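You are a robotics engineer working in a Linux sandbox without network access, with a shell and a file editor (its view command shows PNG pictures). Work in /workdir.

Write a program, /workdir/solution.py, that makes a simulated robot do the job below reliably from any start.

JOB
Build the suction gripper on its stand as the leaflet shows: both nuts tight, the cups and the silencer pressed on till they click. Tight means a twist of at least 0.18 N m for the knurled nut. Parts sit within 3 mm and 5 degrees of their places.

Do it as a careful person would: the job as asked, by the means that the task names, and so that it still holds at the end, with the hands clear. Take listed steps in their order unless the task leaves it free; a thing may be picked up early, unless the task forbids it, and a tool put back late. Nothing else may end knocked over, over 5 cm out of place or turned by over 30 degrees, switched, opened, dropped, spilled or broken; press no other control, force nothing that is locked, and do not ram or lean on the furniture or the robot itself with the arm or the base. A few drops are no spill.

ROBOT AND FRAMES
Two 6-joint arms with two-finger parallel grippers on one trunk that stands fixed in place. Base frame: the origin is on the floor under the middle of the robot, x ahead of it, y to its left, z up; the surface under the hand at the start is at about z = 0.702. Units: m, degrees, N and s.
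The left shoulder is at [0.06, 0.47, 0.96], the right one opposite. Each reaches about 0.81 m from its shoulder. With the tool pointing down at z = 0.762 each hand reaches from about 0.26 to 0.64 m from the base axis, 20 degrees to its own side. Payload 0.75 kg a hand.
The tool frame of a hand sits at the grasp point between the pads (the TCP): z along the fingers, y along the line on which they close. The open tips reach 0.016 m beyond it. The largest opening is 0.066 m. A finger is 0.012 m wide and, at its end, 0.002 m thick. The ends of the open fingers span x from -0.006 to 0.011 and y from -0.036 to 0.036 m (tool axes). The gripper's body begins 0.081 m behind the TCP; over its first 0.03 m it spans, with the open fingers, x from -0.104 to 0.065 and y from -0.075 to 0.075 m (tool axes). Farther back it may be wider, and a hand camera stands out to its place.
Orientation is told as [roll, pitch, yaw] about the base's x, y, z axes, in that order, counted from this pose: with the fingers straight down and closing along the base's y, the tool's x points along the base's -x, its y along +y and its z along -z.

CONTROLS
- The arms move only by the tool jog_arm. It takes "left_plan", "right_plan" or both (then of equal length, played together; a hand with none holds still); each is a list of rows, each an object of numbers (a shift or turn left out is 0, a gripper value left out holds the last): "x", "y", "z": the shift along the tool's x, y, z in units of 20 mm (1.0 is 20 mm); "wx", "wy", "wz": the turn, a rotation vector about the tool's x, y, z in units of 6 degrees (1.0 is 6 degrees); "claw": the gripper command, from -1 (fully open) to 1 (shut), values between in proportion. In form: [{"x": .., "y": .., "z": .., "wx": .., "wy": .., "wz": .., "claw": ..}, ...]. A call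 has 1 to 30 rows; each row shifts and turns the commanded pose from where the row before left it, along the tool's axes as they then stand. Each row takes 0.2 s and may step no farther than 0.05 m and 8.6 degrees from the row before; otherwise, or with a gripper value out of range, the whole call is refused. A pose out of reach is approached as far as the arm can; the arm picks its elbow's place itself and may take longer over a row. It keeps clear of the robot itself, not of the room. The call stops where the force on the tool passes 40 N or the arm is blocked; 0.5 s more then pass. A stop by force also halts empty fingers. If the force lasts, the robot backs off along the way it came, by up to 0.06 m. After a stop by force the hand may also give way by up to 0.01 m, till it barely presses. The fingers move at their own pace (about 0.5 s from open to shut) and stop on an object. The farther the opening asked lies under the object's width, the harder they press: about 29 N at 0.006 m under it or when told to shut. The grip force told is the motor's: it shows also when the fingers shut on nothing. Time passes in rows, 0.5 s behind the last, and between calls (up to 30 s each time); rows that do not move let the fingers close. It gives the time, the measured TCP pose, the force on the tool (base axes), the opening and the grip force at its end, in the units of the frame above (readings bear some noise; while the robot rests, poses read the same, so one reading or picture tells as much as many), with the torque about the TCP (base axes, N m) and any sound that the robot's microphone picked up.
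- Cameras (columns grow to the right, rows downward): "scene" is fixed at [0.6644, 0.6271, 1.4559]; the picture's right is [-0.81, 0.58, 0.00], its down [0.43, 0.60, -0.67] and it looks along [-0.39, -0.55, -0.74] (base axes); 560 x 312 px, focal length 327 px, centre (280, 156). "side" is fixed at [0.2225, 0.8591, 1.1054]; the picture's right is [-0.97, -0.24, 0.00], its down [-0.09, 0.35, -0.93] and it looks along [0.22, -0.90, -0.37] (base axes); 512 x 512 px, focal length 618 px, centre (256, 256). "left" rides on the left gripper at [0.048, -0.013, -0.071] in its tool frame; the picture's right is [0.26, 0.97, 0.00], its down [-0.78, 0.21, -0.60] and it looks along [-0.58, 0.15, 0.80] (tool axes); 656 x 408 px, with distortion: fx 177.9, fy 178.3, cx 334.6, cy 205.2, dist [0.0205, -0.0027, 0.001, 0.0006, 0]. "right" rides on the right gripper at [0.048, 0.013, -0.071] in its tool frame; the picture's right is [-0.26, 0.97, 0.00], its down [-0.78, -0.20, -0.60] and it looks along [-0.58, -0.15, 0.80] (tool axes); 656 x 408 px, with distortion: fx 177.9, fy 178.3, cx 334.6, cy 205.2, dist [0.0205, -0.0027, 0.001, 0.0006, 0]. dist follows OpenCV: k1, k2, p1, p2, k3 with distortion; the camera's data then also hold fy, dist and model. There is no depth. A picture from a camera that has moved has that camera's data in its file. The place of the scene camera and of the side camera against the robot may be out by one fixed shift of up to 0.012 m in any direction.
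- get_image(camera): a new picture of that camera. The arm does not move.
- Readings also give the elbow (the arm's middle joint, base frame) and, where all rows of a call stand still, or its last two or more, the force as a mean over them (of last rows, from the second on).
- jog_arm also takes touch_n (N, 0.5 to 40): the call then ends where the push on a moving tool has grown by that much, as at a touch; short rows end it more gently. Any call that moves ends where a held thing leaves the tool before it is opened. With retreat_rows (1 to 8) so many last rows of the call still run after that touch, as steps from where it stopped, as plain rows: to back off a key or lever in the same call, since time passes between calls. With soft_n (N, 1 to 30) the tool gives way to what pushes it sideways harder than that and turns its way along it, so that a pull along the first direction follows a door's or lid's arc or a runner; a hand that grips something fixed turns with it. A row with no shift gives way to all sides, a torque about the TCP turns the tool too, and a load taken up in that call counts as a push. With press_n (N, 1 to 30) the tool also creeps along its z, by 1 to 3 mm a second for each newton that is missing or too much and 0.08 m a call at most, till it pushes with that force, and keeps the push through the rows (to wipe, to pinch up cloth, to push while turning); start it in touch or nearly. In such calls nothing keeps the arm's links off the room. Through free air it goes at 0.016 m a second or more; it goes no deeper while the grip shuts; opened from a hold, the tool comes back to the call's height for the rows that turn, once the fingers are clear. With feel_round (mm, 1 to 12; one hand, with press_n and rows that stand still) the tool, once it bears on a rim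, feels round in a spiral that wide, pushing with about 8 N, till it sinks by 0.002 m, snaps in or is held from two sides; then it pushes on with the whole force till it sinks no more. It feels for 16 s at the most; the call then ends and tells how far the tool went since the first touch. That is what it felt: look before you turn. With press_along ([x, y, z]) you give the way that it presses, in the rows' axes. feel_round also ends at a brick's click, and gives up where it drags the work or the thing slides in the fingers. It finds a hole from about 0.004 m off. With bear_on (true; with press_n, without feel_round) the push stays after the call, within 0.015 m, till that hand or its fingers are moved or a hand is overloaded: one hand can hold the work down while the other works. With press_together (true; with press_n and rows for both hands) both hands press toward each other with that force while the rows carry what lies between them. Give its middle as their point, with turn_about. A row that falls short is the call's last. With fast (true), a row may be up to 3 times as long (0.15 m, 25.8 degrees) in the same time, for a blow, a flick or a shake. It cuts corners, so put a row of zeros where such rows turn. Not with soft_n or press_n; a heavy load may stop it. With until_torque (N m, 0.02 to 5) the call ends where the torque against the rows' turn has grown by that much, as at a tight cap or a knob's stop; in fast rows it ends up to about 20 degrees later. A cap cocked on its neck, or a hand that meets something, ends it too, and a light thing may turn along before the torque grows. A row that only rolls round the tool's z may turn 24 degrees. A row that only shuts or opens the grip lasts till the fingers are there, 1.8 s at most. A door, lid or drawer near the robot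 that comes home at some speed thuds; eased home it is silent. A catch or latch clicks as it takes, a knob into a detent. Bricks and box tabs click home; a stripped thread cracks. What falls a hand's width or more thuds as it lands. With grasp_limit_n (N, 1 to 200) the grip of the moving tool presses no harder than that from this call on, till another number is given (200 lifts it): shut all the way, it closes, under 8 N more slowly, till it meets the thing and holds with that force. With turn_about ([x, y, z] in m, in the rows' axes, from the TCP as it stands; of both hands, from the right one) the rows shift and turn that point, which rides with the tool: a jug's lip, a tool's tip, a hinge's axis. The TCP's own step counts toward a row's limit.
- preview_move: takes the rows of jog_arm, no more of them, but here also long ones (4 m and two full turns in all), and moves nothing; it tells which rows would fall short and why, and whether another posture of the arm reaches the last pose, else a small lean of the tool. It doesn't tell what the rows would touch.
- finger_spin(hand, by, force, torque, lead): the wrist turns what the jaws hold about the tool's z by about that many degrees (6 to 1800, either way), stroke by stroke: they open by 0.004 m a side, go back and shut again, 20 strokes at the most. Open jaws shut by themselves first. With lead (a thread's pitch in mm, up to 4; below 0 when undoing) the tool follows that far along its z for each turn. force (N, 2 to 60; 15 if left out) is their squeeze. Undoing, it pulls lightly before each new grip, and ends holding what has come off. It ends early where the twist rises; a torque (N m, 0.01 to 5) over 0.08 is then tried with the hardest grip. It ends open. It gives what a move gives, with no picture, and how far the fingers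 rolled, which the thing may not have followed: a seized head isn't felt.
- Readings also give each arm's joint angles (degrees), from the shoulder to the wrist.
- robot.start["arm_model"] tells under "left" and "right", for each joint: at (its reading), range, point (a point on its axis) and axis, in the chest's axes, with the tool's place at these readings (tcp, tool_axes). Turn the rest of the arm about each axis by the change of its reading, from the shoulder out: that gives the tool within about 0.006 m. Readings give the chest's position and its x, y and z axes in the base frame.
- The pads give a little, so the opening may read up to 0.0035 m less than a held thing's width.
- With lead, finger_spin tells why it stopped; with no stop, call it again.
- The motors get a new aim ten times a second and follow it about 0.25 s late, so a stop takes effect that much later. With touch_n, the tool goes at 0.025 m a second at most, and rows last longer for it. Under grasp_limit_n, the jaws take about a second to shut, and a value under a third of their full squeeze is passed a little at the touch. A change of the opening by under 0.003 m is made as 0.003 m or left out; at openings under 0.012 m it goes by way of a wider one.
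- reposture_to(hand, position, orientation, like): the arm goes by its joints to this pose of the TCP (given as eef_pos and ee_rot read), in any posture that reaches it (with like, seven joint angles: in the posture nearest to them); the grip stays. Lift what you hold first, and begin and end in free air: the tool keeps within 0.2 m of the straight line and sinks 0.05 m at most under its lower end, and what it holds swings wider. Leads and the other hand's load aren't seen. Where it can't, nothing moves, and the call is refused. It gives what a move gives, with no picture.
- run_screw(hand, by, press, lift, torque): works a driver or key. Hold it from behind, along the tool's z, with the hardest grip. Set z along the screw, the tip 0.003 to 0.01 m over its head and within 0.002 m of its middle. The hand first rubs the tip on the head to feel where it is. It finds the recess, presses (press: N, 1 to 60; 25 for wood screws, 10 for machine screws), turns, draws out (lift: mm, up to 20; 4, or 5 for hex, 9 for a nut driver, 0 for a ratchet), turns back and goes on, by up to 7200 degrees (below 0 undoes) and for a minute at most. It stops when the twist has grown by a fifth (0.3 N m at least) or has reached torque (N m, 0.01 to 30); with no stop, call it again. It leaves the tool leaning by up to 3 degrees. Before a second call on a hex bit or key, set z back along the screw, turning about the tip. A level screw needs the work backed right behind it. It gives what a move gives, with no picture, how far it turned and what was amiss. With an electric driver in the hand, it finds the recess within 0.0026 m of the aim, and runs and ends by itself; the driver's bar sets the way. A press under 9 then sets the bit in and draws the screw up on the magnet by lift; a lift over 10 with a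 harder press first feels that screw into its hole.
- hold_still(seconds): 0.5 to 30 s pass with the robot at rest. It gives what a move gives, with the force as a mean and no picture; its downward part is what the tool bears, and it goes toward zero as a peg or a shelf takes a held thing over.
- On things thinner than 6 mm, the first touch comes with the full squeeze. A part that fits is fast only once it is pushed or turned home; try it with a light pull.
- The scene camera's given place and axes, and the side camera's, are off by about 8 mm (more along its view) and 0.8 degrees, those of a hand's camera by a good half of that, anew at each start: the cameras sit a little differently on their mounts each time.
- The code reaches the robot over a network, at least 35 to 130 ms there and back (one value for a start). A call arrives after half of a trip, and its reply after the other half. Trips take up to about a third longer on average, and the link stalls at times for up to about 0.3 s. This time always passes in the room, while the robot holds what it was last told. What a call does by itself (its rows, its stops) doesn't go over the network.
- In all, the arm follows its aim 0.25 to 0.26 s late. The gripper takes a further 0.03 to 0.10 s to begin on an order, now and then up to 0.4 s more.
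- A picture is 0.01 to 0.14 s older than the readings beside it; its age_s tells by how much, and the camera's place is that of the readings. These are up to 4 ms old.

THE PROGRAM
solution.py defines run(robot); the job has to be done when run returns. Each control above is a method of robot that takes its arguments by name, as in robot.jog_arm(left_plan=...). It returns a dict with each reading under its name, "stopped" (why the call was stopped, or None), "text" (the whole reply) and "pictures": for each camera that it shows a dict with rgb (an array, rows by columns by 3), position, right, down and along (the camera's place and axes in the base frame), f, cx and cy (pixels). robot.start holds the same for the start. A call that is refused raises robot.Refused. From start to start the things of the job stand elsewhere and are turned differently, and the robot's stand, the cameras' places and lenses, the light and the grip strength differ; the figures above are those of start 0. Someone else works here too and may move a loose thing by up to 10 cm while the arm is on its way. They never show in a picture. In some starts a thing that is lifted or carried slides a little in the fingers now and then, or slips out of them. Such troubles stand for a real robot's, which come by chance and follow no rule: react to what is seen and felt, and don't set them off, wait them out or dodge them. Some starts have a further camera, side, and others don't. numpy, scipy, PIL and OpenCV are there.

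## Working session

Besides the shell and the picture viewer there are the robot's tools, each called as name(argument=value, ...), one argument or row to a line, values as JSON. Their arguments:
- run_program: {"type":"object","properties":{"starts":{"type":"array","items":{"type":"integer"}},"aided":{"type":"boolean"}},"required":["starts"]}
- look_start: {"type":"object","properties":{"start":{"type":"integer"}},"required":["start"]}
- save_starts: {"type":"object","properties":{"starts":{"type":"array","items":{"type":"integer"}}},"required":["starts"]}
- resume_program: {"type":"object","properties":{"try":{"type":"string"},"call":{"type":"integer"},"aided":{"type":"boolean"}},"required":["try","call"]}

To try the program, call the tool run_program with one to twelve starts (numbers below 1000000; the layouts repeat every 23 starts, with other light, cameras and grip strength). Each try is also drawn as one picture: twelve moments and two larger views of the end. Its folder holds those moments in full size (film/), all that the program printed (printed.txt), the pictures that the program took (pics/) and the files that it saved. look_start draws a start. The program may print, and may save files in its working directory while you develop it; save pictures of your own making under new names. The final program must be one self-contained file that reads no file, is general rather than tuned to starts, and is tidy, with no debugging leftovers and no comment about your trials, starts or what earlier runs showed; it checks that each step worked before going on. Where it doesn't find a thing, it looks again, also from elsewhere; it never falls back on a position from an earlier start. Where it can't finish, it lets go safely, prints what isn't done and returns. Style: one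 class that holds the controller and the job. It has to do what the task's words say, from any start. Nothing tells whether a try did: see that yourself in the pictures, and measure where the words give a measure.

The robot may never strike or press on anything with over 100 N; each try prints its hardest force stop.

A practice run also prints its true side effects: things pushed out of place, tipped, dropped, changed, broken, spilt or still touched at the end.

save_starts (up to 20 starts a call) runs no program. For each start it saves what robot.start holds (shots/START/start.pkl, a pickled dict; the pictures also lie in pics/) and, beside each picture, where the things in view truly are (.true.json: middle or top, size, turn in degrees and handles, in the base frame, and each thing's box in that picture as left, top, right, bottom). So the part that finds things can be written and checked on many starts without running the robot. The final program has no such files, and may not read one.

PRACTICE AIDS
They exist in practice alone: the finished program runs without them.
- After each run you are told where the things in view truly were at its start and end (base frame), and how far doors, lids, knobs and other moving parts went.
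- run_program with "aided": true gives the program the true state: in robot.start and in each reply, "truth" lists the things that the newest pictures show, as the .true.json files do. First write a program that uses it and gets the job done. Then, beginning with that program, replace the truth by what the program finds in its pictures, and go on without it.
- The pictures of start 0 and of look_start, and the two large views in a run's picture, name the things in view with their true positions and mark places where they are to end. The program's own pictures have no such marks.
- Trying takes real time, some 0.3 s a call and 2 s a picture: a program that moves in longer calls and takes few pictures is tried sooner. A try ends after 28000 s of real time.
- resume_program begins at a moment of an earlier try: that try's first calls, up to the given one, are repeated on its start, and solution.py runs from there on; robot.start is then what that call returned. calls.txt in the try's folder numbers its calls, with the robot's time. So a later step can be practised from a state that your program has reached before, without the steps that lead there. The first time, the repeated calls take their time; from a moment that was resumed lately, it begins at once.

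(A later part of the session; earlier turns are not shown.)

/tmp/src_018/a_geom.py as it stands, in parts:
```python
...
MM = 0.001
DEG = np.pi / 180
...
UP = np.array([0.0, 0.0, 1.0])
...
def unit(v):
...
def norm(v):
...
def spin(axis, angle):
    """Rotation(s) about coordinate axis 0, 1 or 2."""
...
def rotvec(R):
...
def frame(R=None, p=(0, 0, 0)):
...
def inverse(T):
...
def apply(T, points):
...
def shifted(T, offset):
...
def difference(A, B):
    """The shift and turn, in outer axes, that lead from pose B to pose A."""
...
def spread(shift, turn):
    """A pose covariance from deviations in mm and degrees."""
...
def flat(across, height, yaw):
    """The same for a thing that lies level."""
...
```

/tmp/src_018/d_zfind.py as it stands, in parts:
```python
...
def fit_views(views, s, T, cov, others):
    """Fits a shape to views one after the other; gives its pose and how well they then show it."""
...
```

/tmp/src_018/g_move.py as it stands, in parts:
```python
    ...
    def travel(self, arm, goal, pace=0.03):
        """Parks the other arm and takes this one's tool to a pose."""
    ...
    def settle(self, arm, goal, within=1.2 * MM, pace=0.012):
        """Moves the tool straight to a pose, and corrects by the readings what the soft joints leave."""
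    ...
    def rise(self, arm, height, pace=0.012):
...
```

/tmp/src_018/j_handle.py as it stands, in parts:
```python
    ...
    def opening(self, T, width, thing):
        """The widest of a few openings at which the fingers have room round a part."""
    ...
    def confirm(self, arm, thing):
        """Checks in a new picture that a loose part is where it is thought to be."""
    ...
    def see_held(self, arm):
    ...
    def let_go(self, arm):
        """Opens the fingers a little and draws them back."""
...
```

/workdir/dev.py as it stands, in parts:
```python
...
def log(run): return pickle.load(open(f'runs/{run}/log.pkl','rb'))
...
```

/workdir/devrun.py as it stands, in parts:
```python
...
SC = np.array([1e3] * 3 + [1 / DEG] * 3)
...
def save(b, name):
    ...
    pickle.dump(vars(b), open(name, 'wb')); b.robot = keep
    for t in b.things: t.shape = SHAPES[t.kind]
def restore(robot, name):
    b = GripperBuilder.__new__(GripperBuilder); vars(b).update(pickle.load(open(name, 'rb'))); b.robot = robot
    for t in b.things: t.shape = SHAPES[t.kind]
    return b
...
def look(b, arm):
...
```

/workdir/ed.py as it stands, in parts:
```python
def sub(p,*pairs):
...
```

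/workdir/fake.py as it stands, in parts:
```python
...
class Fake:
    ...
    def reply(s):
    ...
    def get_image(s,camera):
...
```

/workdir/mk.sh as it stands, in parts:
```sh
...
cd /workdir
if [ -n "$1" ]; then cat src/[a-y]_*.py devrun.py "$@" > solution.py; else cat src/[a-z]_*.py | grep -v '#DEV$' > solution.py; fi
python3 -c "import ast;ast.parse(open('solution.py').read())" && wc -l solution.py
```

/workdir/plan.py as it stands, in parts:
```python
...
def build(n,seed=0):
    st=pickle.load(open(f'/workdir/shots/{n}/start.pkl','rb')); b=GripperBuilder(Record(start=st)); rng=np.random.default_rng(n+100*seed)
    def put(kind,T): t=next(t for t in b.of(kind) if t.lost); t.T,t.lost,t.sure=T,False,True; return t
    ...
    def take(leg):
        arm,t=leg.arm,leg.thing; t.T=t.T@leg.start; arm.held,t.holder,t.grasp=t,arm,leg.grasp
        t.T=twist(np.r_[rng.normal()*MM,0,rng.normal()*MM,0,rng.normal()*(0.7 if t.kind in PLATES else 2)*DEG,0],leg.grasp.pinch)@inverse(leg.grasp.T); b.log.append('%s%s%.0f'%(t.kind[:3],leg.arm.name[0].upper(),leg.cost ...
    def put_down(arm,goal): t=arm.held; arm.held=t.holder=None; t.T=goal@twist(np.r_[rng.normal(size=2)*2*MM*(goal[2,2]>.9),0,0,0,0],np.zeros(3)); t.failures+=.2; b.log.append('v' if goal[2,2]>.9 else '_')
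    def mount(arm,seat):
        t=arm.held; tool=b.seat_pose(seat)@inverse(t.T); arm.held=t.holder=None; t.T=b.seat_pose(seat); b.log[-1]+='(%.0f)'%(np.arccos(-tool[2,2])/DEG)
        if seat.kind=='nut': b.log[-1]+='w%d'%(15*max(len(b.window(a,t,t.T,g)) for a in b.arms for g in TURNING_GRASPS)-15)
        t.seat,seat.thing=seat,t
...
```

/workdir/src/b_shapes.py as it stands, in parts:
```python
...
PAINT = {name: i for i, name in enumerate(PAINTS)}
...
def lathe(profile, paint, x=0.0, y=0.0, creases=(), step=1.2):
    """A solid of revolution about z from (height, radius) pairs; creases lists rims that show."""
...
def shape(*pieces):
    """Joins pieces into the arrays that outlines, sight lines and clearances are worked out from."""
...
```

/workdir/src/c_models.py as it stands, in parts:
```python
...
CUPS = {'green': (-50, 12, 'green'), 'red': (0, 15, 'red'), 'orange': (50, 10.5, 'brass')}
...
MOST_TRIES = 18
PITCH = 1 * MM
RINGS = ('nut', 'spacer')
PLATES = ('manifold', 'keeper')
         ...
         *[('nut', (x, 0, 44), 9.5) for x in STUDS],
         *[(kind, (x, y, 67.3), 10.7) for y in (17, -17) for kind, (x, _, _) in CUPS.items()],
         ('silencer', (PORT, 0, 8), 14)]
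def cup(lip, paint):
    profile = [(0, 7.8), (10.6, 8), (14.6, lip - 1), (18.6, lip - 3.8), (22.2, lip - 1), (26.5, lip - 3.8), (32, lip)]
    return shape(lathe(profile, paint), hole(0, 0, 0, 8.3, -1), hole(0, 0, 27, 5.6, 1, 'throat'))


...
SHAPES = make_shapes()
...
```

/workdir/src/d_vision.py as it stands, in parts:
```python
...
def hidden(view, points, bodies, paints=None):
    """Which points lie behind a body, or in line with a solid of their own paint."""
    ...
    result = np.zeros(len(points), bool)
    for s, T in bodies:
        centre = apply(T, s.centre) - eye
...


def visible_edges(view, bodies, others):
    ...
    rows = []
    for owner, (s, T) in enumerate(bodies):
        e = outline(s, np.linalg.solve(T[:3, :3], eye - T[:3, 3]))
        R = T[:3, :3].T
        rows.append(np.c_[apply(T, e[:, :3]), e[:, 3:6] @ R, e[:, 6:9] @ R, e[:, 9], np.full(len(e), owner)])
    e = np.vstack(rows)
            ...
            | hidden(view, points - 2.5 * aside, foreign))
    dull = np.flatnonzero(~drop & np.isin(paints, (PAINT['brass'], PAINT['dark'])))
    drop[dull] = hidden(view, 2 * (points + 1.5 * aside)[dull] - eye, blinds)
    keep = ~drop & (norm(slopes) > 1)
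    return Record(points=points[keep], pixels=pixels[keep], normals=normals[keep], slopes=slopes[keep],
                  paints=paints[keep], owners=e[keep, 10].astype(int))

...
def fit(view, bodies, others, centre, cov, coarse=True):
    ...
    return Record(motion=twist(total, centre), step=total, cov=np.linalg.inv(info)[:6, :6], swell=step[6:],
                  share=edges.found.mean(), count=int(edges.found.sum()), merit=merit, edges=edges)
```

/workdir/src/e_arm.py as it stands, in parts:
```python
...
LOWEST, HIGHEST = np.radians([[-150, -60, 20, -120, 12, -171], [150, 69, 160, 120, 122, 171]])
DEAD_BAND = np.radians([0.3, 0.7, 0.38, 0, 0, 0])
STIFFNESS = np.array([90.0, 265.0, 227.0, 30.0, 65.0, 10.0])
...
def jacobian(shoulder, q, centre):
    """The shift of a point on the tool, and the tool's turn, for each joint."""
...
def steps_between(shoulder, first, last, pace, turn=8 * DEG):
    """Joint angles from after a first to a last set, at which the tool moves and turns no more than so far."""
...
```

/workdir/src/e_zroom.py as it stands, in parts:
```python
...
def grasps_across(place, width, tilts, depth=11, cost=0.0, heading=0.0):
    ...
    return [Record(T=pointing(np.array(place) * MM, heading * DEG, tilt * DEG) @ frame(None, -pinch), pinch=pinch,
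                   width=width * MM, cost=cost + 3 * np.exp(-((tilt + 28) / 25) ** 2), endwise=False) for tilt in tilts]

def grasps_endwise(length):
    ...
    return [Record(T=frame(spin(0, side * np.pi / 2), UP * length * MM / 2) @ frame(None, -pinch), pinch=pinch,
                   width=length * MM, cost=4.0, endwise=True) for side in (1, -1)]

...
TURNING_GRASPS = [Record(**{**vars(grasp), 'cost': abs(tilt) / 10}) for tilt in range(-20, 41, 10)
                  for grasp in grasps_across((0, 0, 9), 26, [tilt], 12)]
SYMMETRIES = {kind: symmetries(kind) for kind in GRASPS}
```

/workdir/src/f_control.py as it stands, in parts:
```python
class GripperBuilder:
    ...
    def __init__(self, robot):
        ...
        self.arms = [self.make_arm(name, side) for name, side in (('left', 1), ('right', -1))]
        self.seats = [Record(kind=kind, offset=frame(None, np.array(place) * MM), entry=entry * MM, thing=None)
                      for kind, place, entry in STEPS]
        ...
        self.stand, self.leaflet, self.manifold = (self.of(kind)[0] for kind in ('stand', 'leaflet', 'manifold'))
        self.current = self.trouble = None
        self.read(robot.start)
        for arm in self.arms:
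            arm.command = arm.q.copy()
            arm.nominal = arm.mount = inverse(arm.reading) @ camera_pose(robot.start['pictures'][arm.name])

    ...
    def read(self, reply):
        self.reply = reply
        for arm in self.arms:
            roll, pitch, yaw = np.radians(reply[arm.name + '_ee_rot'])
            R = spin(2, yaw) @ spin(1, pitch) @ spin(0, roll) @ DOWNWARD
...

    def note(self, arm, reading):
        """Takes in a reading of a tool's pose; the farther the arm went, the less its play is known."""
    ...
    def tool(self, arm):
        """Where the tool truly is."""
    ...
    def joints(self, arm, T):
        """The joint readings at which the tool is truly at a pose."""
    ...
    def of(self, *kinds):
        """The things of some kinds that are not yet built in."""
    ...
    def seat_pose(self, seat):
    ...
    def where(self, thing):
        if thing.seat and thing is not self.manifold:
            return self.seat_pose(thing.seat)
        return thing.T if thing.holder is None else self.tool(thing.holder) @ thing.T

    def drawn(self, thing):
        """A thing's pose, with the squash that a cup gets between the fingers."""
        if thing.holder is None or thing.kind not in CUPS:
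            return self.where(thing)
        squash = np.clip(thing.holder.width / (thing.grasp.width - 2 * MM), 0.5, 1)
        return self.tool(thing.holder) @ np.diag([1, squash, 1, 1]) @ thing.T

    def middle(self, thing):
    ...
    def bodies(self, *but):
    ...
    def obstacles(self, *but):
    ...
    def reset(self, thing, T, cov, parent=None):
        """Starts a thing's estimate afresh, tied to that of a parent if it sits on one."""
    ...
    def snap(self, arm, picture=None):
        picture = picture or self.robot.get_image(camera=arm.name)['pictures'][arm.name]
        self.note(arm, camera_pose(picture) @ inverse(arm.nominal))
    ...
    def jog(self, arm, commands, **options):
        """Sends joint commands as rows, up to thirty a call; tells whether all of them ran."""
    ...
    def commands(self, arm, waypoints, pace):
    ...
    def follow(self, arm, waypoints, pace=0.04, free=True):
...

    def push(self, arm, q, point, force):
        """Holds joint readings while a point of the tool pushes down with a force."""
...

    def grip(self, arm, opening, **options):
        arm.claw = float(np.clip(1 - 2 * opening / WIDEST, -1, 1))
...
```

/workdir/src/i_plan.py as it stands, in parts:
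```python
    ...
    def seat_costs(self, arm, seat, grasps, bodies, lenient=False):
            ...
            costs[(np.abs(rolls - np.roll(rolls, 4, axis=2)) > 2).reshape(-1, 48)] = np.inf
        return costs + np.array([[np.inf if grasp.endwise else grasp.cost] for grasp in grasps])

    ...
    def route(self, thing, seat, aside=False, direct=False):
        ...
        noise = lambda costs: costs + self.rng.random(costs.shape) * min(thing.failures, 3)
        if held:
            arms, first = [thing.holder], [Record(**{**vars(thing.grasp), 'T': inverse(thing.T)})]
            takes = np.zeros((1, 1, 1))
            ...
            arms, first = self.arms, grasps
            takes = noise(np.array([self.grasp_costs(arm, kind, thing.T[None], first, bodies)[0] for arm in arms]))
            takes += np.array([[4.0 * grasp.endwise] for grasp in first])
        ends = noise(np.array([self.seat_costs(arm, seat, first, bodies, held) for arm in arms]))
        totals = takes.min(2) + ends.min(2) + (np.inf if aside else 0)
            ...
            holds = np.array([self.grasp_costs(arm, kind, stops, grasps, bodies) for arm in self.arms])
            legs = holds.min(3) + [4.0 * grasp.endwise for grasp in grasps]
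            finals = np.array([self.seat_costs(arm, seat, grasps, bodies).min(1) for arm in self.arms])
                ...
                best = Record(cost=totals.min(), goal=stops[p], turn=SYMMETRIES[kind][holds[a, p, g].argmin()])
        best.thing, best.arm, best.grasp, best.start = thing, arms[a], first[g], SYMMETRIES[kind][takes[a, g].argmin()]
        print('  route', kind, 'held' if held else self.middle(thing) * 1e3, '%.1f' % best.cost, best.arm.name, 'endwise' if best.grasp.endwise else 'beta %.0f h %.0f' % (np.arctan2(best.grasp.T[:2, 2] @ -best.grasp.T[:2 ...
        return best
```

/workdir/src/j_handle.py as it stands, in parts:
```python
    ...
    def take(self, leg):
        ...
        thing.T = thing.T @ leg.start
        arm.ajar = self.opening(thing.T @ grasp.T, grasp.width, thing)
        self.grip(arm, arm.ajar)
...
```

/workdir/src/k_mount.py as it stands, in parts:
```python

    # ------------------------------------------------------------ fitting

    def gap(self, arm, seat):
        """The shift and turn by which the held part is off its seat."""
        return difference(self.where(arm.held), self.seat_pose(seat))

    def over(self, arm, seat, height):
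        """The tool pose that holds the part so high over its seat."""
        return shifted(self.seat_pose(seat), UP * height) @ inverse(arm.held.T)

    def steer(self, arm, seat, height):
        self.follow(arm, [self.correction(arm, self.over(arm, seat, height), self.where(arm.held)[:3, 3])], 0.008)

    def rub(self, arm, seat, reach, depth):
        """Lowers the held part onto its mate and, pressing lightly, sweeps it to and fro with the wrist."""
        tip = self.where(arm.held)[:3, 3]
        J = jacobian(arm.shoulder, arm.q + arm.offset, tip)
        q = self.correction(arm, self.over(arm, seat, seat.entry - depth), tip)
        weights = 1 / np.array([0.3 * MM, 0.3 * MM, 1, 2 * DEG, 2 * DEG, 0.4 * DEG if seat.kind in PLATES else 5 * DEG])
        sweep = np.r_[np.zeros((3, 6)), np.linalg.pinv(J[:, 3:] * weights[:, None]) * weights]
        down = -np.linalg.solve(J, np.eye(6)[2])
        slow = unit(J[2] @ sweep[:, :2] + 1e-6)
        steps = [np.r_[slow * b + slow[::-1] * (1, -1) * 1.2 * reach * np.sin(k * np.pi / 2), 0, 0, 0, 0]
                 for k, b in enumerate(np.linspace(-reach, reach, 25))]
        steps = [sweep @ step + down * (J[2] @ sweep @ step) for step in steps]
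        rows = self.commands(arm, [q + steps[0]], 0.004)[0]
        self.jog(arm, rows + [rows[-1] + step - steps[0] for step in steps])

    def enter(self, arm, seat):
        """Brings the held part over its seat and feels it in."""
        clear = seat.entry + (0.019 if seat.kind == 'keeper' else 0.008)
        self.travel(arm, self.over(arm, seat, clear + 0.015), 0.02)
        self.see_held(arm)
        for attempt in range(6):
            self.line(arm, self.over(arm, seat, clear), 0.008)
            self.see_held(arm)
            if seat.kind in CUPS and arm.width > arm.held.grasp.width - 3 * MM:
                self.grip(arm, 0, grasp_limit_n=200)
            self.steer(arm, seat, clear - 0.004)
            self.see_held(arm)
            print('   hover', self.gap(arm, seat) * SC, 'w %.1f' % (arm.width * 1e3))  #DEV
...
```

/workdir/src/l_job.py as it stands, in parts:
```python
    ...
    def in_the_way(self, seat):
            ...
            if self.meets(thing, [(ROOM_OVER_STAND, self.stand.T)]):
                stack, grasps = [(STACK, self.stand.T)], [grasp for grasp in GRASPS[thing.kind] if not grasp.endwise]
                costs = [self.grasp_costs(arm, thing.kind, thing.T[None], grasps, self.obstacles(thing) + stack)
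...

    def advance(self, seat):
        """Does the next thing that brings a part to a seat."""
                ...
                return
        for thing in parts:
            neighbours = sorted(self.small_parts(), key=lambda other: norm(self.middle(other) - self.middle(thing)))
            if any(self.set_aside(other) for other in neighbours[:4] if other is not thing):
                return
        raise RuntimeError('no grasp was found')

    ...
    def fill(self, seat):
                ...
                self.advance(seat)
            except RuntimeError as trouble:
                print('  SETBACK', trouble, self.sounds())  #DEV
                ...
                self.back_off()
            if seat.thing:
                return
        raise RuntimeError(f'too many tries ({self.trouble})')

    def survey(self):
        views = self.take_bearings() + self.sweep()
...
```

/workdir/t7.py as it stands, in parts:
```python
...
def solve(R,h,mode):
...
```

View /workdir/v/a.png

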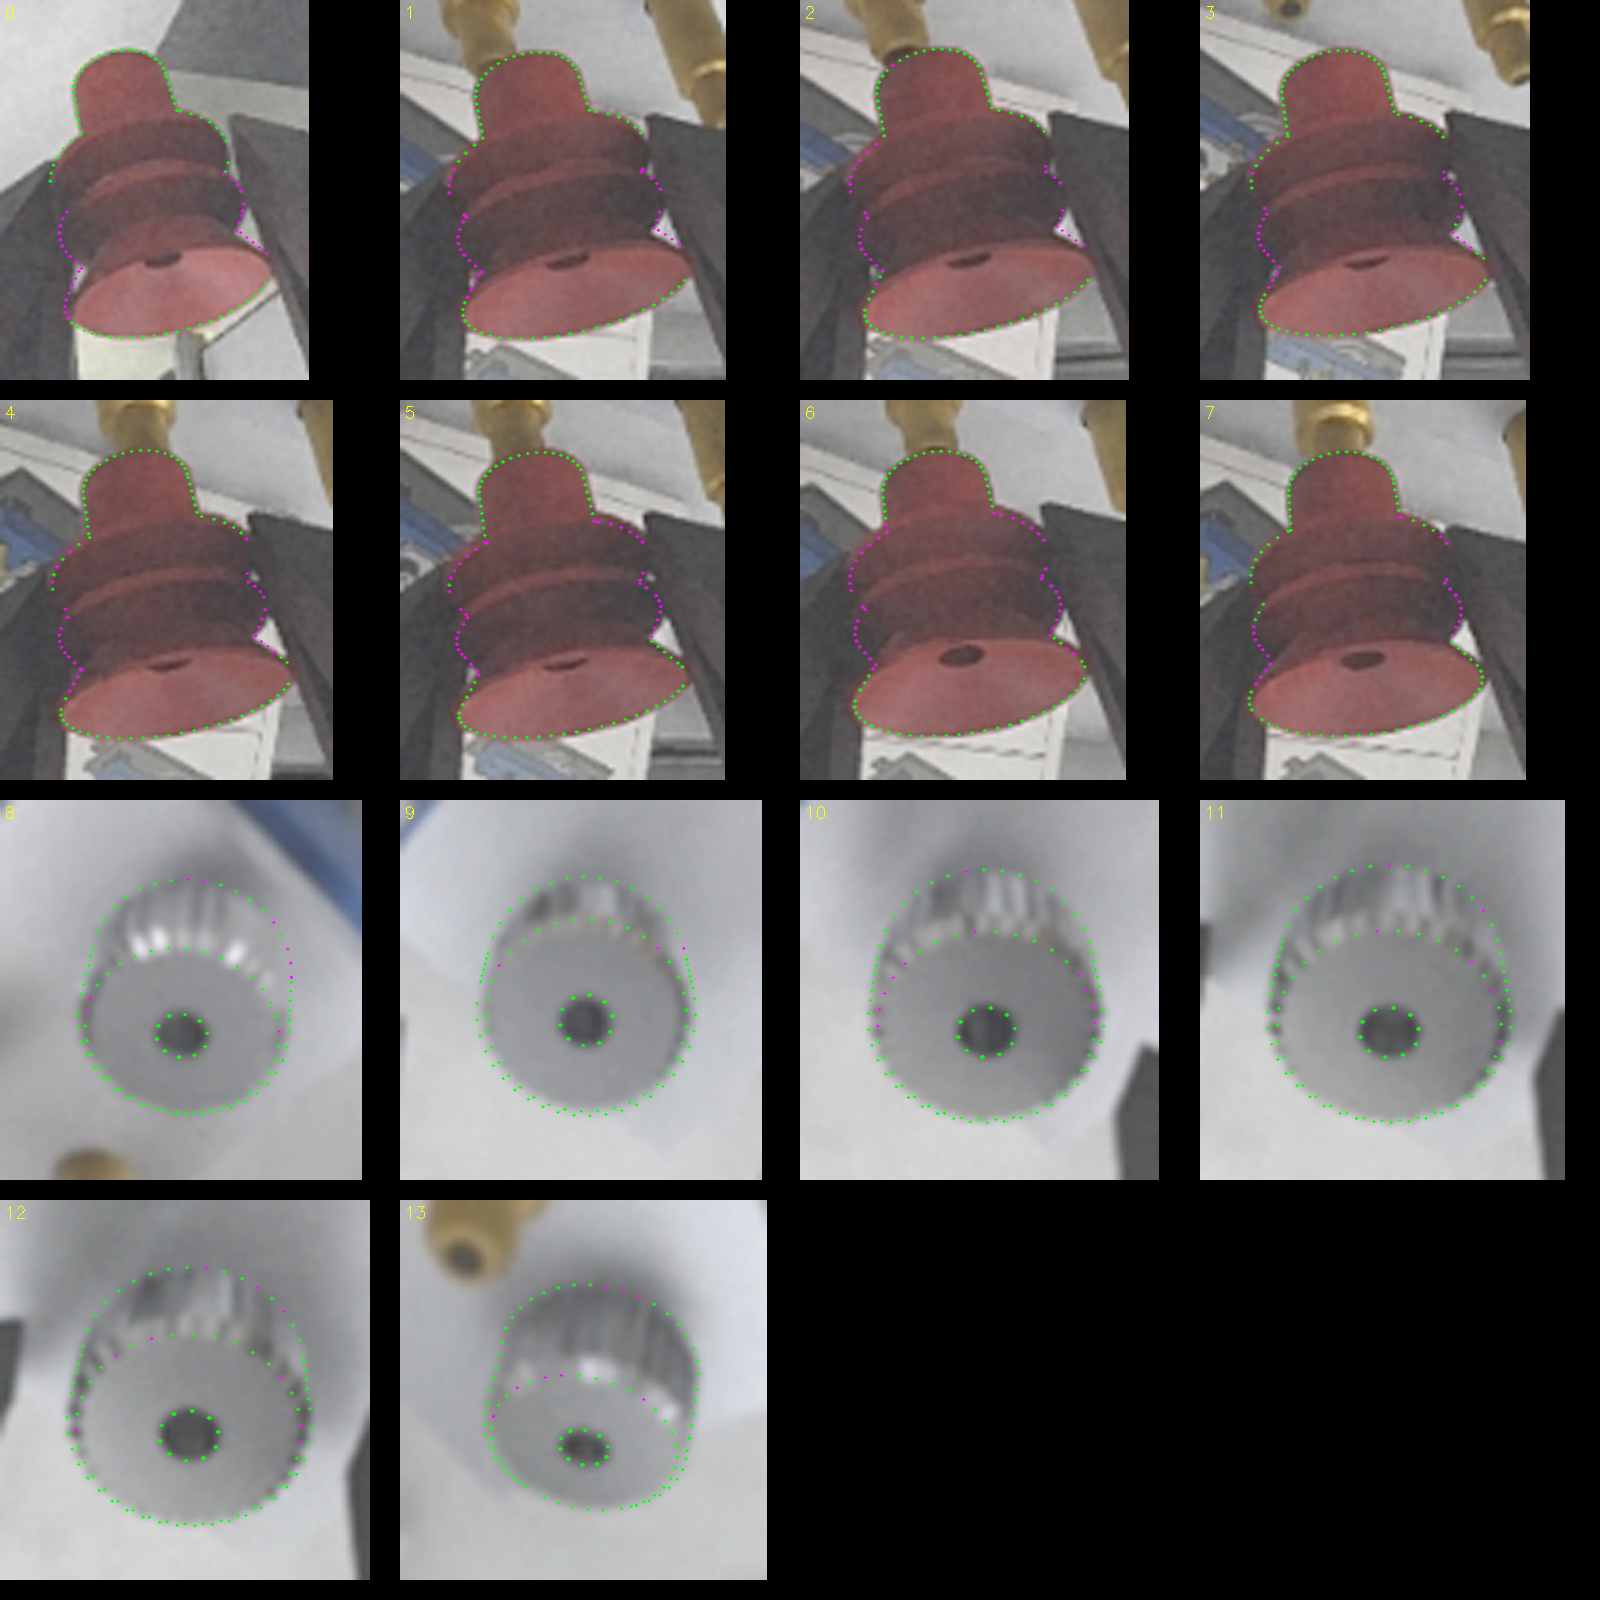

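```bash
cd /workdir
python3 - <<'E'
from ed import sub
sub('src/c_models.py',
 ("shape(lathe(profile, paint), hole","shape(lathe(profile, paint, creases=(6,)), hole"),
 ("PITCH = 1 * MM","PITCH, THREAD = 1 * MM, 6.2 * MM"),
 ("67.3), 10.7)","67.3), 10.3)"))
sub('src/d_vision.py',
 (("    dull = np.flatnonzero","    keep = ~drop"),"""    faint = ~drop & (paints <= PAINT['dark'])
    faint[faint] = hidden(view, 2 * (points + 1.5 * aside)[faint] - eye, blinds)
    drop |= faint & np.isin(paints, (PAINT['brass'], PAINT['dark']))
"""),
 ("paints=paints[keep], owners=e[keep, 10].astype(int))","paints=paints[keep], faint=faint[keep])"),
 ("    for owner, (s, T) in enumerate(bodies):","    for s, T in bodies:"),
 (", e[:, 9], np.full(len(e), owner)])",", e[:, 9]])"),
 ("share=edges.found.mean(),","share=edges.found.sum() / (1e-6 + (edges.found | ~edges.faint).sum()),\n                 "))
sub('src/f_control.py',
 ("entry=entry * MM, thing=None)","entry=entry * MM, thing=None,\n                             proud=0.0, done=False)"),
 ("            return self.seat_pose(thing.seat)\n","            return shifted(self.seat_pose(thing.seat), UP * thing.seat.proud)\n"),
 (("        if thing.holder is None or thing.kind not in CUPS:","        return self.tool(thing.holder) @ np.diag"),"""        if thing.holder is None or not self.squashed(thing.holder):
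            return self.where(thing)
        squash = thing.holder.width / (thing.grasp.width - 1.7 * MM)
"""),
 ("    def drawn(self, thing):",'''    def squashed(self, arm):
        return arm.held.kind in CUPS and arm.width < arm.held.grasp.width - 4 * MM

    def drawn(self, thing):'''),
 ("        self.reply = reply\n","        self.reply = reply\n        self.hear(reply)\n"),
 ("    def note(self, arm, reading):","""    def hear(self, reply):
        self.snapped |= any(line.startswith('heard') and ('snap' in line or 'click' in line)
                            for line in reply['text'].split('\\n'))
        return reply

    def note(self, arm, reading):"""),
 ("        self.current = self.trouble = None\n","        self.current, self.trouble, self.snapped = None, None, False\n"),
 ("self.robot.get_image(camera=arm.name)['pictures']","self.hear(self.robot.get_image(camera=arm.name))['pictures']"),
 (("    def push(","    def grip("),'''    def nudge(self, arm, step, pace=0.004):
        """Adds to the joint commands as they stand."""
        return self.jog(arm, steps_between(arm.shoulder, arm.command, arm.command + step, pace))

'''))
sub('src/e_zroom.py',
 ("endwise=False)","toll=0.0)"),("cost=4.0, endwise=True)","cost=np.inf, toll=4.0)"))
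open('/workdir/src/k_mount.py','w').write('''
    # ------------------------------------------------------------ fitting

    def gap(self, arm, seat):
        """The shift and turn by which the held part is off its seat."""
        return difference(self.where(arm.held), self.seat_pose(seat))

    def over(self, arm, seat, height, aside=(0, 0)):
        """The tool pose that holds the part so high over its seat."""
        return shifted(self.seat_pose(seat), (*aside, height)) @ inverse(arm.held.T)

    def levers(self, arm):
        """Joint steps for the held part's foot: sideways by the wrist, which does not stick; down; and to push down."""
        J = jacobian(arm.shoulder, arm.q + arm.offset, self.where(arm.held)[:3, 3])
        weights = 1 / np.array([0.3 * MM, 0.3 * MM, 1, 2 * DEG, 2 * DEG, (0.4 if arm.held.kind in PLATES else 5) * DEG])
        wrist = np.r_[np.zeros((3, 2)), (np.linalg.pinv(J[:, 3:] * weights[:, None]) * weights)[:, :2]]
        down, lift = -np.linalg.solve(J, np.eye(6)[2]), J[2] @ wrist
        return Record(side=wrist + np.outer(down, lift), down=down, push=-J[2] / STIFFNESS, rising=unit(lift + 1e-6))

    def lower(self, arm, seat, height, aside=(0, 0)):
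        """Lowers the held part to a height over its seat and a little more, checking by the readings."""
        q = self.correction(arm, self.over(arm, seat, height - 1.5 * MM, aside), self.where(arm.held)[:3, 3])
        self.follow(arm, [q], 0.005, free=False)
        for _ in range(3):
            above = self.gap(arm, seat)[2] - height
            if above < 0.6 * MM:
                break
            self.nudge(arm, self.levers(arm).down * min(above + 1.5 * MM, 4 * MM))

    def rub(self, arm, seat, reach):
        """Sets the held part on its mate and, pressing lightly, sweeps it to and fro till past the middle."""
        slow = self.levers(arm).rising
        self.lower(arm, seat, seat.entry, -slow * reach)
        lever, start, fast = self.levers(arm), self.gap(arm, seat), slow[::-1] * (1, -1)
        print('   landed', start * SC - np.eye(6)[2] * seat.entry * 1e3, 'slow', slow, self.reply[arm.name + '_wrist_force'])  #DEV
        if start[2] > seat.entry - 2.5 * MM:
            along = np.arange(min(start[:2] @ slow, -0.7 * reach), reach, max(0.25 * MM, (reach - start[:2] @ slow) / 28))
            across = (reach + 0.5 * MM) * np.sin(np.arange(len(along)) * np.pi / 2)
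            places = np.outer(along, slow) + np.outer(across, fast) - start[:2]
            self.jog(arm, arm.command + places @ lever.side.T + np.outer(np.linspace(0.5, 2, len(along)), lever.down) * MM)

    def sounds(self):
        return [line for line in self.reply['text'].split('\\n') if not line.startswith(('left', 'right', 'chest', 'time', 'stops so far', 'taken')) and line]

    def sink(self, arm, depth):
        """Takes the side load off the held part and aims it so much lower."""
        step = self.levers(arm).down * depth
        aim = arm.q + arm.sag + np.sign(step) * DEAD_BAND * (0, 1, 1, 0, 0, 0) + step
        return self.nudge(arm, aim - arm.command)

    def enter(self, arm, seat):
        """Brings the held part over its seat and feels it in."""
        clear = seat.entry + (0.019 if seat.kind == 'keeper' else 0.008)
        deep = {'nut': 2.2 * MM, 'keeper': 6 * MM}.get(seat.kind, 4.5 * MM)
        self.travel(arm, self.over(arm, seat, clear + 0.015), 0.02)
        self.see_held(arm)
        for attempt in range(6):
            self.settle(arm, self.over(arm, seat, clear), 3 * MM, 0.008)
            if seat.kind in CUPS and not self.squashed(arm):
                self.grip(arm, 0, grasp_limit_n=200)
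            self.see_held(arm)
            print('   hover', self.gap(arm, seat) * SC, 'w %.1f' % (arm.width * 1e3))  #DEV
            self.rub(arm, seat, (2.0 + 0.4 * attempt) * MM)
            print('   RUB', seat.kind, attempt, self.gap(arm, seat) * SC - np.eye(6)[2] * seat.entry * 1e3, self.reply[arm.name + '_wrist_force'])  #DEV
            self.sink(arm, 6 * MM)
            for _ in range(3):
                self.look(arm)
                gap = self.gap(arm, seat)
                print('   pushed', self.gap(arm, seat) * SC - np.eye(6)[2] * seat.entry * 1e3, self.reply[arm.name + '_wrist_force'], self.sounds())  #DEV
                if self.snapped or (seat.entry - gap[2] > deep and norm(gap[:2]) < 3.5 * MM):
                    return
                if seat.entry - gap[2] < 1.2 * MM or norm(gap[:2]) > 3.5 * MM:
                    break
                lever = self.levers(arm)
                self.nudge(arm, lever.down * 3 * MM - lever.side @ gap[:2])
            self.ease(arm)
            self.rise(arm, clear - gap[2], 0.006)
        raise RuntimeError('a part did not go in')

    def press(self, arm, seat):
        """Pushes the held part home, rocking it a little and pushing harder till it clicks."""
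        rocking = np.array([(np.cos(turn), np.sin(turn)) for turn in np.arange(8) * np.pi / 4] + [(0, 0)])
        self.lower(arm, seat, 0)
        for force, radius in ((12, 0), (14, 2), (20, 0), (20, 3), (27, 0), (27, 3.5)):
            print('   press', force, radius, self.gap(arm, seat) * SC, self.reply[arm.name + '_wrist_force'], 'w %.1f' % (arm.width * 1e3), self.sounds())  #DEV
            self.look(arm)  #DEV
            gap, lever = self.gap(arm, seat), self.levers(arm)
            if self.snapped or self.reply['stopped'] or norm(gap[:2]) > 5 * MM or gap[2] < -5 * MM:
                break
            give = lever.push * force
            aim = arm.q + arm.sag + give + np.clip(give, -DEAD_BAND, DEAD_BAND) - lever.side @ gap[:2]
            rows = steps_between(arm.shoulder, arm.command, aim, 0.004) + list(aim + rocking[0 if radius else -1:] @ lever.side.T * radius * MM)
            self.jog(arm, np.minimum(rows, HIGHEST + 0.8 * DEG))
        print('   pressed', self.snapped, self.gap(arm, seat) * SC, self.reply[arm.name + '_wrist_force'], self.sounds())  #DEV
        self.ease(arm)
        if not self.snapped:
            self.rise(arm, seat.entry + 0.01, 0.005)
            raise RuntimeError('a part did not click')

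    def ease(self, arm):
        """Takes the push off a hand."""
        self.nudge(arm, arm.q + arm.sag - arm.command, 0.008)

    def mount(self, arm, seat):
        """Fits the held part on its seat, lets go and checks that it sits there."""
        self.snapped = False
        self.enter(arm, seat)
        if seat.kind == 'nut':
            pose = shifted(self.seat_pose(seat), UP * (THREAD - 1.5 * MM))
            self.orbit(arm, pose, inverse(arm.held.T), 0, -60 * DEG)
            seat.proud = THREAD
        elif seat.kind in (*CUPS, 'silencer'):
            self.press(arm, seat)
        else:
            for _ in range(2):
                self.lower(arm, seat, 0)
                self.look(arm)
                print('   home', self.gap(arm, seat) * SC, self.reply[arm.name + '_wrist_force'], self.sounds())  #DEV
                if self.gap(arm, seat)[2] < 2.5 * MM:
                    break
        self.ease(arm)
        thing = self.let_go(arm)
        pose = shifted(self.seat_pose(seat), UP * seat.proud)
        if not (self.inspect(arm, thing, pose) or self.snapped):
            raise RuntimeError('a part does not sit at its place')
        thing.seat, seat.thing, seat.done = seat, thing, seat.kind != 'nut'
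        self.reset(thing, pose, flat(0.7, 0.5, 0.5), self.stand)

    def offset_seen(self, views, thing, pose, leave=2.5):
        """How far views show a part off a pose that it should have, or None where they do not show it."""
        found = fit_views(views, thing.shape, pose, spread(np.array([0.4, 0.4, leave]), 1), self.bodies(thing))
        print('  CHECK', thing.kind, 'q %.2f' % found.quality, difference(found.T, pose) * SC)  #DEV
        return found.T[:3, 3] - pose[:3, 3] if found.quality > 0.3 else None

    def inspect(self, arm, thing, pose):
        """Whether pictures show a part at a pose."""
        views = [self.look(arm)]
        for attempt in range(3):
            if attempt:
                centre = apply(pose, thing.shape.centre)
                views += self.glance(centre, 0.06, [UP, *[unit(view.T[:3, 3] - centre) for view in views]], [arm])
            offset = self.offset_seen(views[-2:], thing, pose)
            if offset is not None and norm(offset) < 2.5 * MM:
                return True
        return False

    # ------------------------------------------------------------ screwing

    def window(self, arm, seat, grasp):
        """The turns about a nut, clockwise in steps of 15 degrees, through which a grasp can go in one stroke."""
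        pose = self.seat_pose(seat)
        costs = self.grasp_costs(arm, 'nut', pose[None], [grasp], self.obstacles(seat.thing), True)[0, 0, :24]
        q, runs = self.joints(arm, pose @ SYMMETRIES['nut'][:24] @ grasp.T), []
        for first in range(24):
            run = []
            for k in range(first, first - 14, -1):
                if costs[k] > 9 or (run and np.abs(q[k] - q[k + 1]).max() > 30 * DEG):
                    break
                run.append(k)
                runs.append(list(run))
        run = max(runs, key=lambda run: len(run) - 0.2 * costs[run].sum(), default=[])
        return Record(arm=arm, grasp=grasp, turns=np.array(run) * 15 * DEG, merit=len(run) - 0.2 * costs[run].sum() - grasp.cost)

    def orbit(self, arm, pose, grasp, first, last, sink=0.0, **options):
        """Takes the tool round a nut's axis from one turn to another, sinking so far on the way."""
        shares = np.linspace(0, 1, int(abs(last - first) / (7.4 * DEG)) + 2)[1:]
        poses = pose @ frame(spin(2, first + (last - first) * shares), np.outer(shares, -UP * sink)) @ grasp
        return self.jog(arm, self.commands(arm, self.joints(arm, poses), 0.03)[0], **options)

    def stroke(self, way, seat, first, angle, torque):
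        """Grips a nut afresh and turns it; gives how far the hand turned and the twist that it met."""
        arm, pose = way.arm, self.where(seat.thing)
        self.settle(arm, pose @ frame(spin(2, first)) @ way.grasp.T, 1.2 * MM, 0.006)
        self.grip(arm, 0, grasp_limit_n=200)
        start = self.tool(arm)
        free = self.orbit(arm, pose, way.grasp.T, first, first - angle, PITCH * angle / np.pi, until_torque=torque)
        axis = self.tool(arm)[:3, 2]
        turned = np.mod(-rotvec(self.tool(arm)[:3, :3] @ start[:3, :3].T)[2] + 0.5, 2 * np.pi) - 0.5
        twist = (-axis @ self.reply[arm.name + '_moment'] - WRIST_FRICTION) / -axis[2] if free else torque
        print('   stroke %.0f h %.1f w %.1f twist %.2f' % (turned / DEG, seat.proud * 1e3, arm.width * 1e3, twist), (self.tool(arm) - pose @ frame(spin(2, first - turned)) @ way.grasp.T)[:3, 3] * 1e3, self.reply[arm.name + '_wrist_force'], self.reply[arm.name + '_moment'], self.sounds())  #DEV
        self.grip(arm, way.grasp.width + 14 * MM)
        return turned, twist

    def screw(self, seat):
        """Runs a nut down its stud in long strokes, then tightens it in short ones till the twist is enough."""
        way = max((self.window(arm, seat, grasp) for arm in self.arms for grasp in TURNING_GRASPS),
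                  key=lambda way: way.merit - way.arm.parked)
        if len(way.turns) < 3:
            raise RuntimeError('there is no room to turn a nut')
        arm, first, span = way.arm, way.turns[0], np.ptp(way.turns)
        print('   window', arm.name, span / DEG, way.grasp.cost)  #DEV
        arm.ajar = way.grasp.width + 14 * MM
        self.grip(arm, arm.ajar)
        self.travel(arm, self.where(seat.thing) @ frame(spin(2, first)) @ way.grasp.T @ frame(None, (0, 0, -0.03)))
        self.look(arm)
        twists, unseen = [0.0], 0.0
        while len(twists) < 70 and not (seat.proud < 1.5 * MM and min(twists[-3:]) > TIGHT):
            angle = SHORT_STROKE if twists[-1] > 0.15 or seat.proud < -0.5 * MM else span
            begin = first if angle == span else first - (span - angle) / 2
            if len(twists) > 1:
                self.orbit(arm, self.where(seat.thing), way.grasp.T, now, begin)
            if unseen > 2 * np.pi or (twists[-1] > 0.15 and seat.proud > MM):
                offset, unseen = self.offset_seen([self.look(arm)], seat.thing, self.where(seat.thing), 1.5), 0.0
                seat.proud += 0 if offset is None else offset[2] / 2
            turned, twist = self.stroke(way, seat, begin, angle, 0.2 if angle == span else 0.45)
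            now, unseen, twists = begin - turned, unseen + turned, twists + [twist]
            seat.proud = max(seat.proud - PITCH * turned / (2 * np.pi), -MM)
        self.line(arm, self.tool(arm) @ frame(None, (0, 0, -0.045)), 0.012, free=False)
        seat.proud = max(seat.proud, 0)
        if min(twists[-3:]) <= TIGHT:
            raise RuntimeError('a nut did not get tight')
        seat.proud, seat.done = 0.0, True
''')
sub('src/c_models.py',("RINGS = ","TIGHT, WRIST_FRICTION, SHORT_STROKE = 0.22, 0.09, 24 * DEG\nRINGS = "))
sub('src/i_plan.py',
 ("[[np.inf if grasp.endwise else grasp.cost] for grasp in grasps]","[[grasp.cost] for grasp in grasps]"),
 ("""            takes = noise(np.array([self.grasp_costs(arm, kind, thing.T[None], first, bodies)[0] for arm in arms]))
            takes += np.array([[4.0 * grasp.endwise] for grasp in first])
""","""            skews = (0, 25 * DEG, -25 * DEG) if abs(thing.T[2, 2]) < 0.3 and kind not in RINGS else skews
            poses = np.array([twist(np.r_[0, 0, 0, UP * skew], self.middle(thing)) @ thing.T for skew in skews])
            takes = np.array([np.hstack([self.grasp_costs(arm, kind, pose[None], first, bodies)[0] + 7 * bool(skew)
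                                         for pose, skew in zip(poses, skews)]) for arm in arms])
            takes = noise(takes) + [[grasp.toll] for grasp in first]
"""),
 ("        if held:\n            arms, first","        skews = (0,)\n        if held:\n            arms, first"),
 ("[4.0 * grasp.endwise for grasp in grasps]","[grasp.toll for grasp in grasps]"),
 ("        best.thing, best.arm, best.grasp, best.start = thing, arms[a], first[g], SYMMETRIES[kind][takes[a, g].argmin()]\n",
  """        skew, start = divmod(takes[a, g].argmin(), len(SYMMETRIES[kind]))
        best.thing, best.arm, best.grasp, best.start, best.skew = thing, arms[a], first[g], SYMMETRIES[kind][start], skews[skew]
"""),
 ("'endwise' if best.grasp.endwise else","'skew %.0f' % (best.skew / DEG), 'endwise' if best.grasp.toll else"))
sub('src/j_handle.py',
 (("        arm.ajar = self.opening(thing.T","        self.grip(arm, 0, grasp"),'''
        def at(back):
            T = thing.T @ grasp.T
            return twist(np.r_[0, 0, 0, UP * leg.skew], apply(T, grasp.pinch)) @ T @ frame(None, (0, 0, -back))

        arm.ajar = self.opening(at(0), grasp.width + 6 * MM * bool(leg.skew), thing)
        self.grip(arm, arm.ajar)
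        self.travel(arm, at(0.045))
        seen = self.confirm(arm, thing)
        if seen:
            self.settle(arm, at(0.026), 3 * MM)
            seen = self.confirm(arm, thing) or self.confirm(arm, thing)
        if not seen:
            thing.sure = False
            raise RuntimeError('a part is not where it was')
        self.settle(arm, at(0.024), 2.5 * MM)
        self.settle(arm, at(0), pace=0.006)
        miss = inverse(self.tool(arm)) @ at(0)
'''))
sub('src/l_job.py',
 ("if not grasp.endwise]","if not grasp.toll]"),
 ("        for arm in self.arms:\n            if arm.held:\n","        if seat.thing:\n            return self.screw(seat)\n        for arm in self.arms:\n            if arm.held:\n"),
 (("        for thing in parts:\n            neighbours","        raise RuntimeError('no grasp"),"""        if not any(self.set_aside(other) for thing in parts for other in self.hindrances(thing, seat)):
    """),
 ("    def advance(",'''    def hindrances(self, thing, seat):
        """The loose parts that leave a part no way to its seat."""
        places = self.middle(thing), self.seat_pose(seat)[:3, 3]
        near = sorted((other for other in self.small_parts() if other is not thing),
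                      key=lambda other: min(norm(self.middle(other) - place) for place in places))[:4]
        for group in [*([other] for other in near), near]:
            for other in group:
                other.lost = True
            helps = np.isfinite(self.route(thing, seat).cost)
            for other in group:
                other.lost = False
            if helps:
                return group
        return []

    def advance('''),
 ("            if seat.thing:\n                return\n","            if seat.done:\n                return\n"),
 ("except RuntimeError as trouble","except (RuntimeError, self.robot.Refused) as trouble"))
sub('plan.py',("Record(start=st)","Record(start=st,Refused=KeyError)"),
 (("        if seat.kind=='nut': b.log","    b.take,"),"""        t.seat,seat.thing,seat.done=seat,t,True
        if seat.kind=='nut': w=max((b.window(a,seat,g) for a in b.arms for g in TURNING_GRASPS),key=lambda w:w.merit); b.log[-1]+='w%d/%d'%(15*len(w.turns)-15,w.grasp.cost*10)
"""),("leg.cost))","leg.cost)+'s'*bool(leg.skew)+'e'*bool(leg.grasp.toll))"))
sub('devrun.py',("    for t in b.things: t.shape = SHAPES[t.kind]\n    return b","""    for t in b.things: t.shape = SHAPES[t.kind]
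    b.snapped = False
    for seat in b.seats: vars(seat).setdefault('proud', 0.0); vars(seat).setdefault('done', seat.thing is not None)
    return b"""))
E
sed -n '/def advance/,/def back_off/p' src/l_job.py
cat > /tmp/b.py <<'E'
import sys; sys.path.insert(0,'/workdir')
from vdev import *
exec(open('/workdir/devrun.py').read().split('def save')[1].split('def stamp')[0].join(['def save','']))
b=restore(None,'/workdir/runs/019_start3/ck18_870.pkl'); t=b.of('silencer')[0]; print(t.T); b.route(t,b.seats[18])
E
python3 /tmp/b.py; python3 plan.py 6 7 & python3 plan.py 8 16; wait
```

```text
    def advance(self, seat):
        """Does the next thing that brings a part to a seat."""
        if seat.thing:
            return self.screw(seat)
        for arm in self.arms:
            if arm.held:
                return self.carry(arm.held, seat) if arm.held.kind == seat.kind else self.set_aside(arm.held)
        if any(self.set_aside(thing) for thing in self.in_the_way(seat)):
            return
        parts = sorted(self.of(seat.kind), key=lambda thing: thing.lost)
        if parts[0].lost:
            return self.seek(parts[0])
        parts = [thing for thing in parts if not thing.lost]
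        if len(parts) > 1:
            parts.sort(key=lambda thing: self.route(thing, seat, direct=True) + thing.failures)
        for self.current in parts:
            if self.carry(self.current, seat):
                return
        if not any(self.set_aside(other) for thing in parts for other in self.hindrances(thing, seat)):
            raise RuntimeError('no grasp was found')

    def back_off(self):
[[-0.62 -0.67  0.41  0.68]
 [ 0.3   0.28  0.91  0.29]
 [-0.73  0.69  0.02  0.71]
 [ 0.    0.    0.    1.  ]]
  route silencer [684.64 312.97 708.3 ] inf left skew 0 beta -180 h 30 seat
8 (0.505, np.float64(-0.03)) FAIL 9 keeper too many tries (no grasp was found) cpu 5 manL8 v manR3(24) steL2(28) steL3(41) steL6(52) steL2(15) steL3(29) steL4(37) spaL3(18) spaL8 v spaR3(7) ! ! ! ! ! ! ! ! ! ! ! ! ! ! ! ! ! !
16 (0.505, np.float64(0.02)) FAIL 17 orange too many tries (no grasp was found) cpu 8 greR20se _ manL4(40) steL2(19) steL2(28) steL3(39) steL2(17) steL2(22) steL3(29) spaL2(8) spaL8 v spaR3(19) keeR5(40) nutR12 v nutL3(8)w195/0 nutR3(8)w150/10 greR4(46) redR2(28) oraR9 _ oraR4(51) greR8 _ greR4(44) redR2(30) ! ! ! ! ! ! ! ! ! ! ! ! ! ! ! ! ! !
6 (0.555, np.float64(0.02)) FAIL 0 manifold too many tries (no grasp was found) cpu 37 redR8 v ! ! ! ! ! ! ! ! ! ! ! ! ! ! ! ! !
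7 (0.555, -0.03) FAIL 11 nut too many tries (no grasp was found) cpu 8 manL12 v manR8(40) steL3(42) steL5(43) steL7 v steR3(32) steL2(32) steL3(41) steL6 v steR2(17) spaL3(21) spaL9 v spaR3(21) keeR9(41) nutR11 v nutL4(29)w90/30 ! ! ! ! ! ! ! ! ! ! ! ! ! ! ! ! ! !
```

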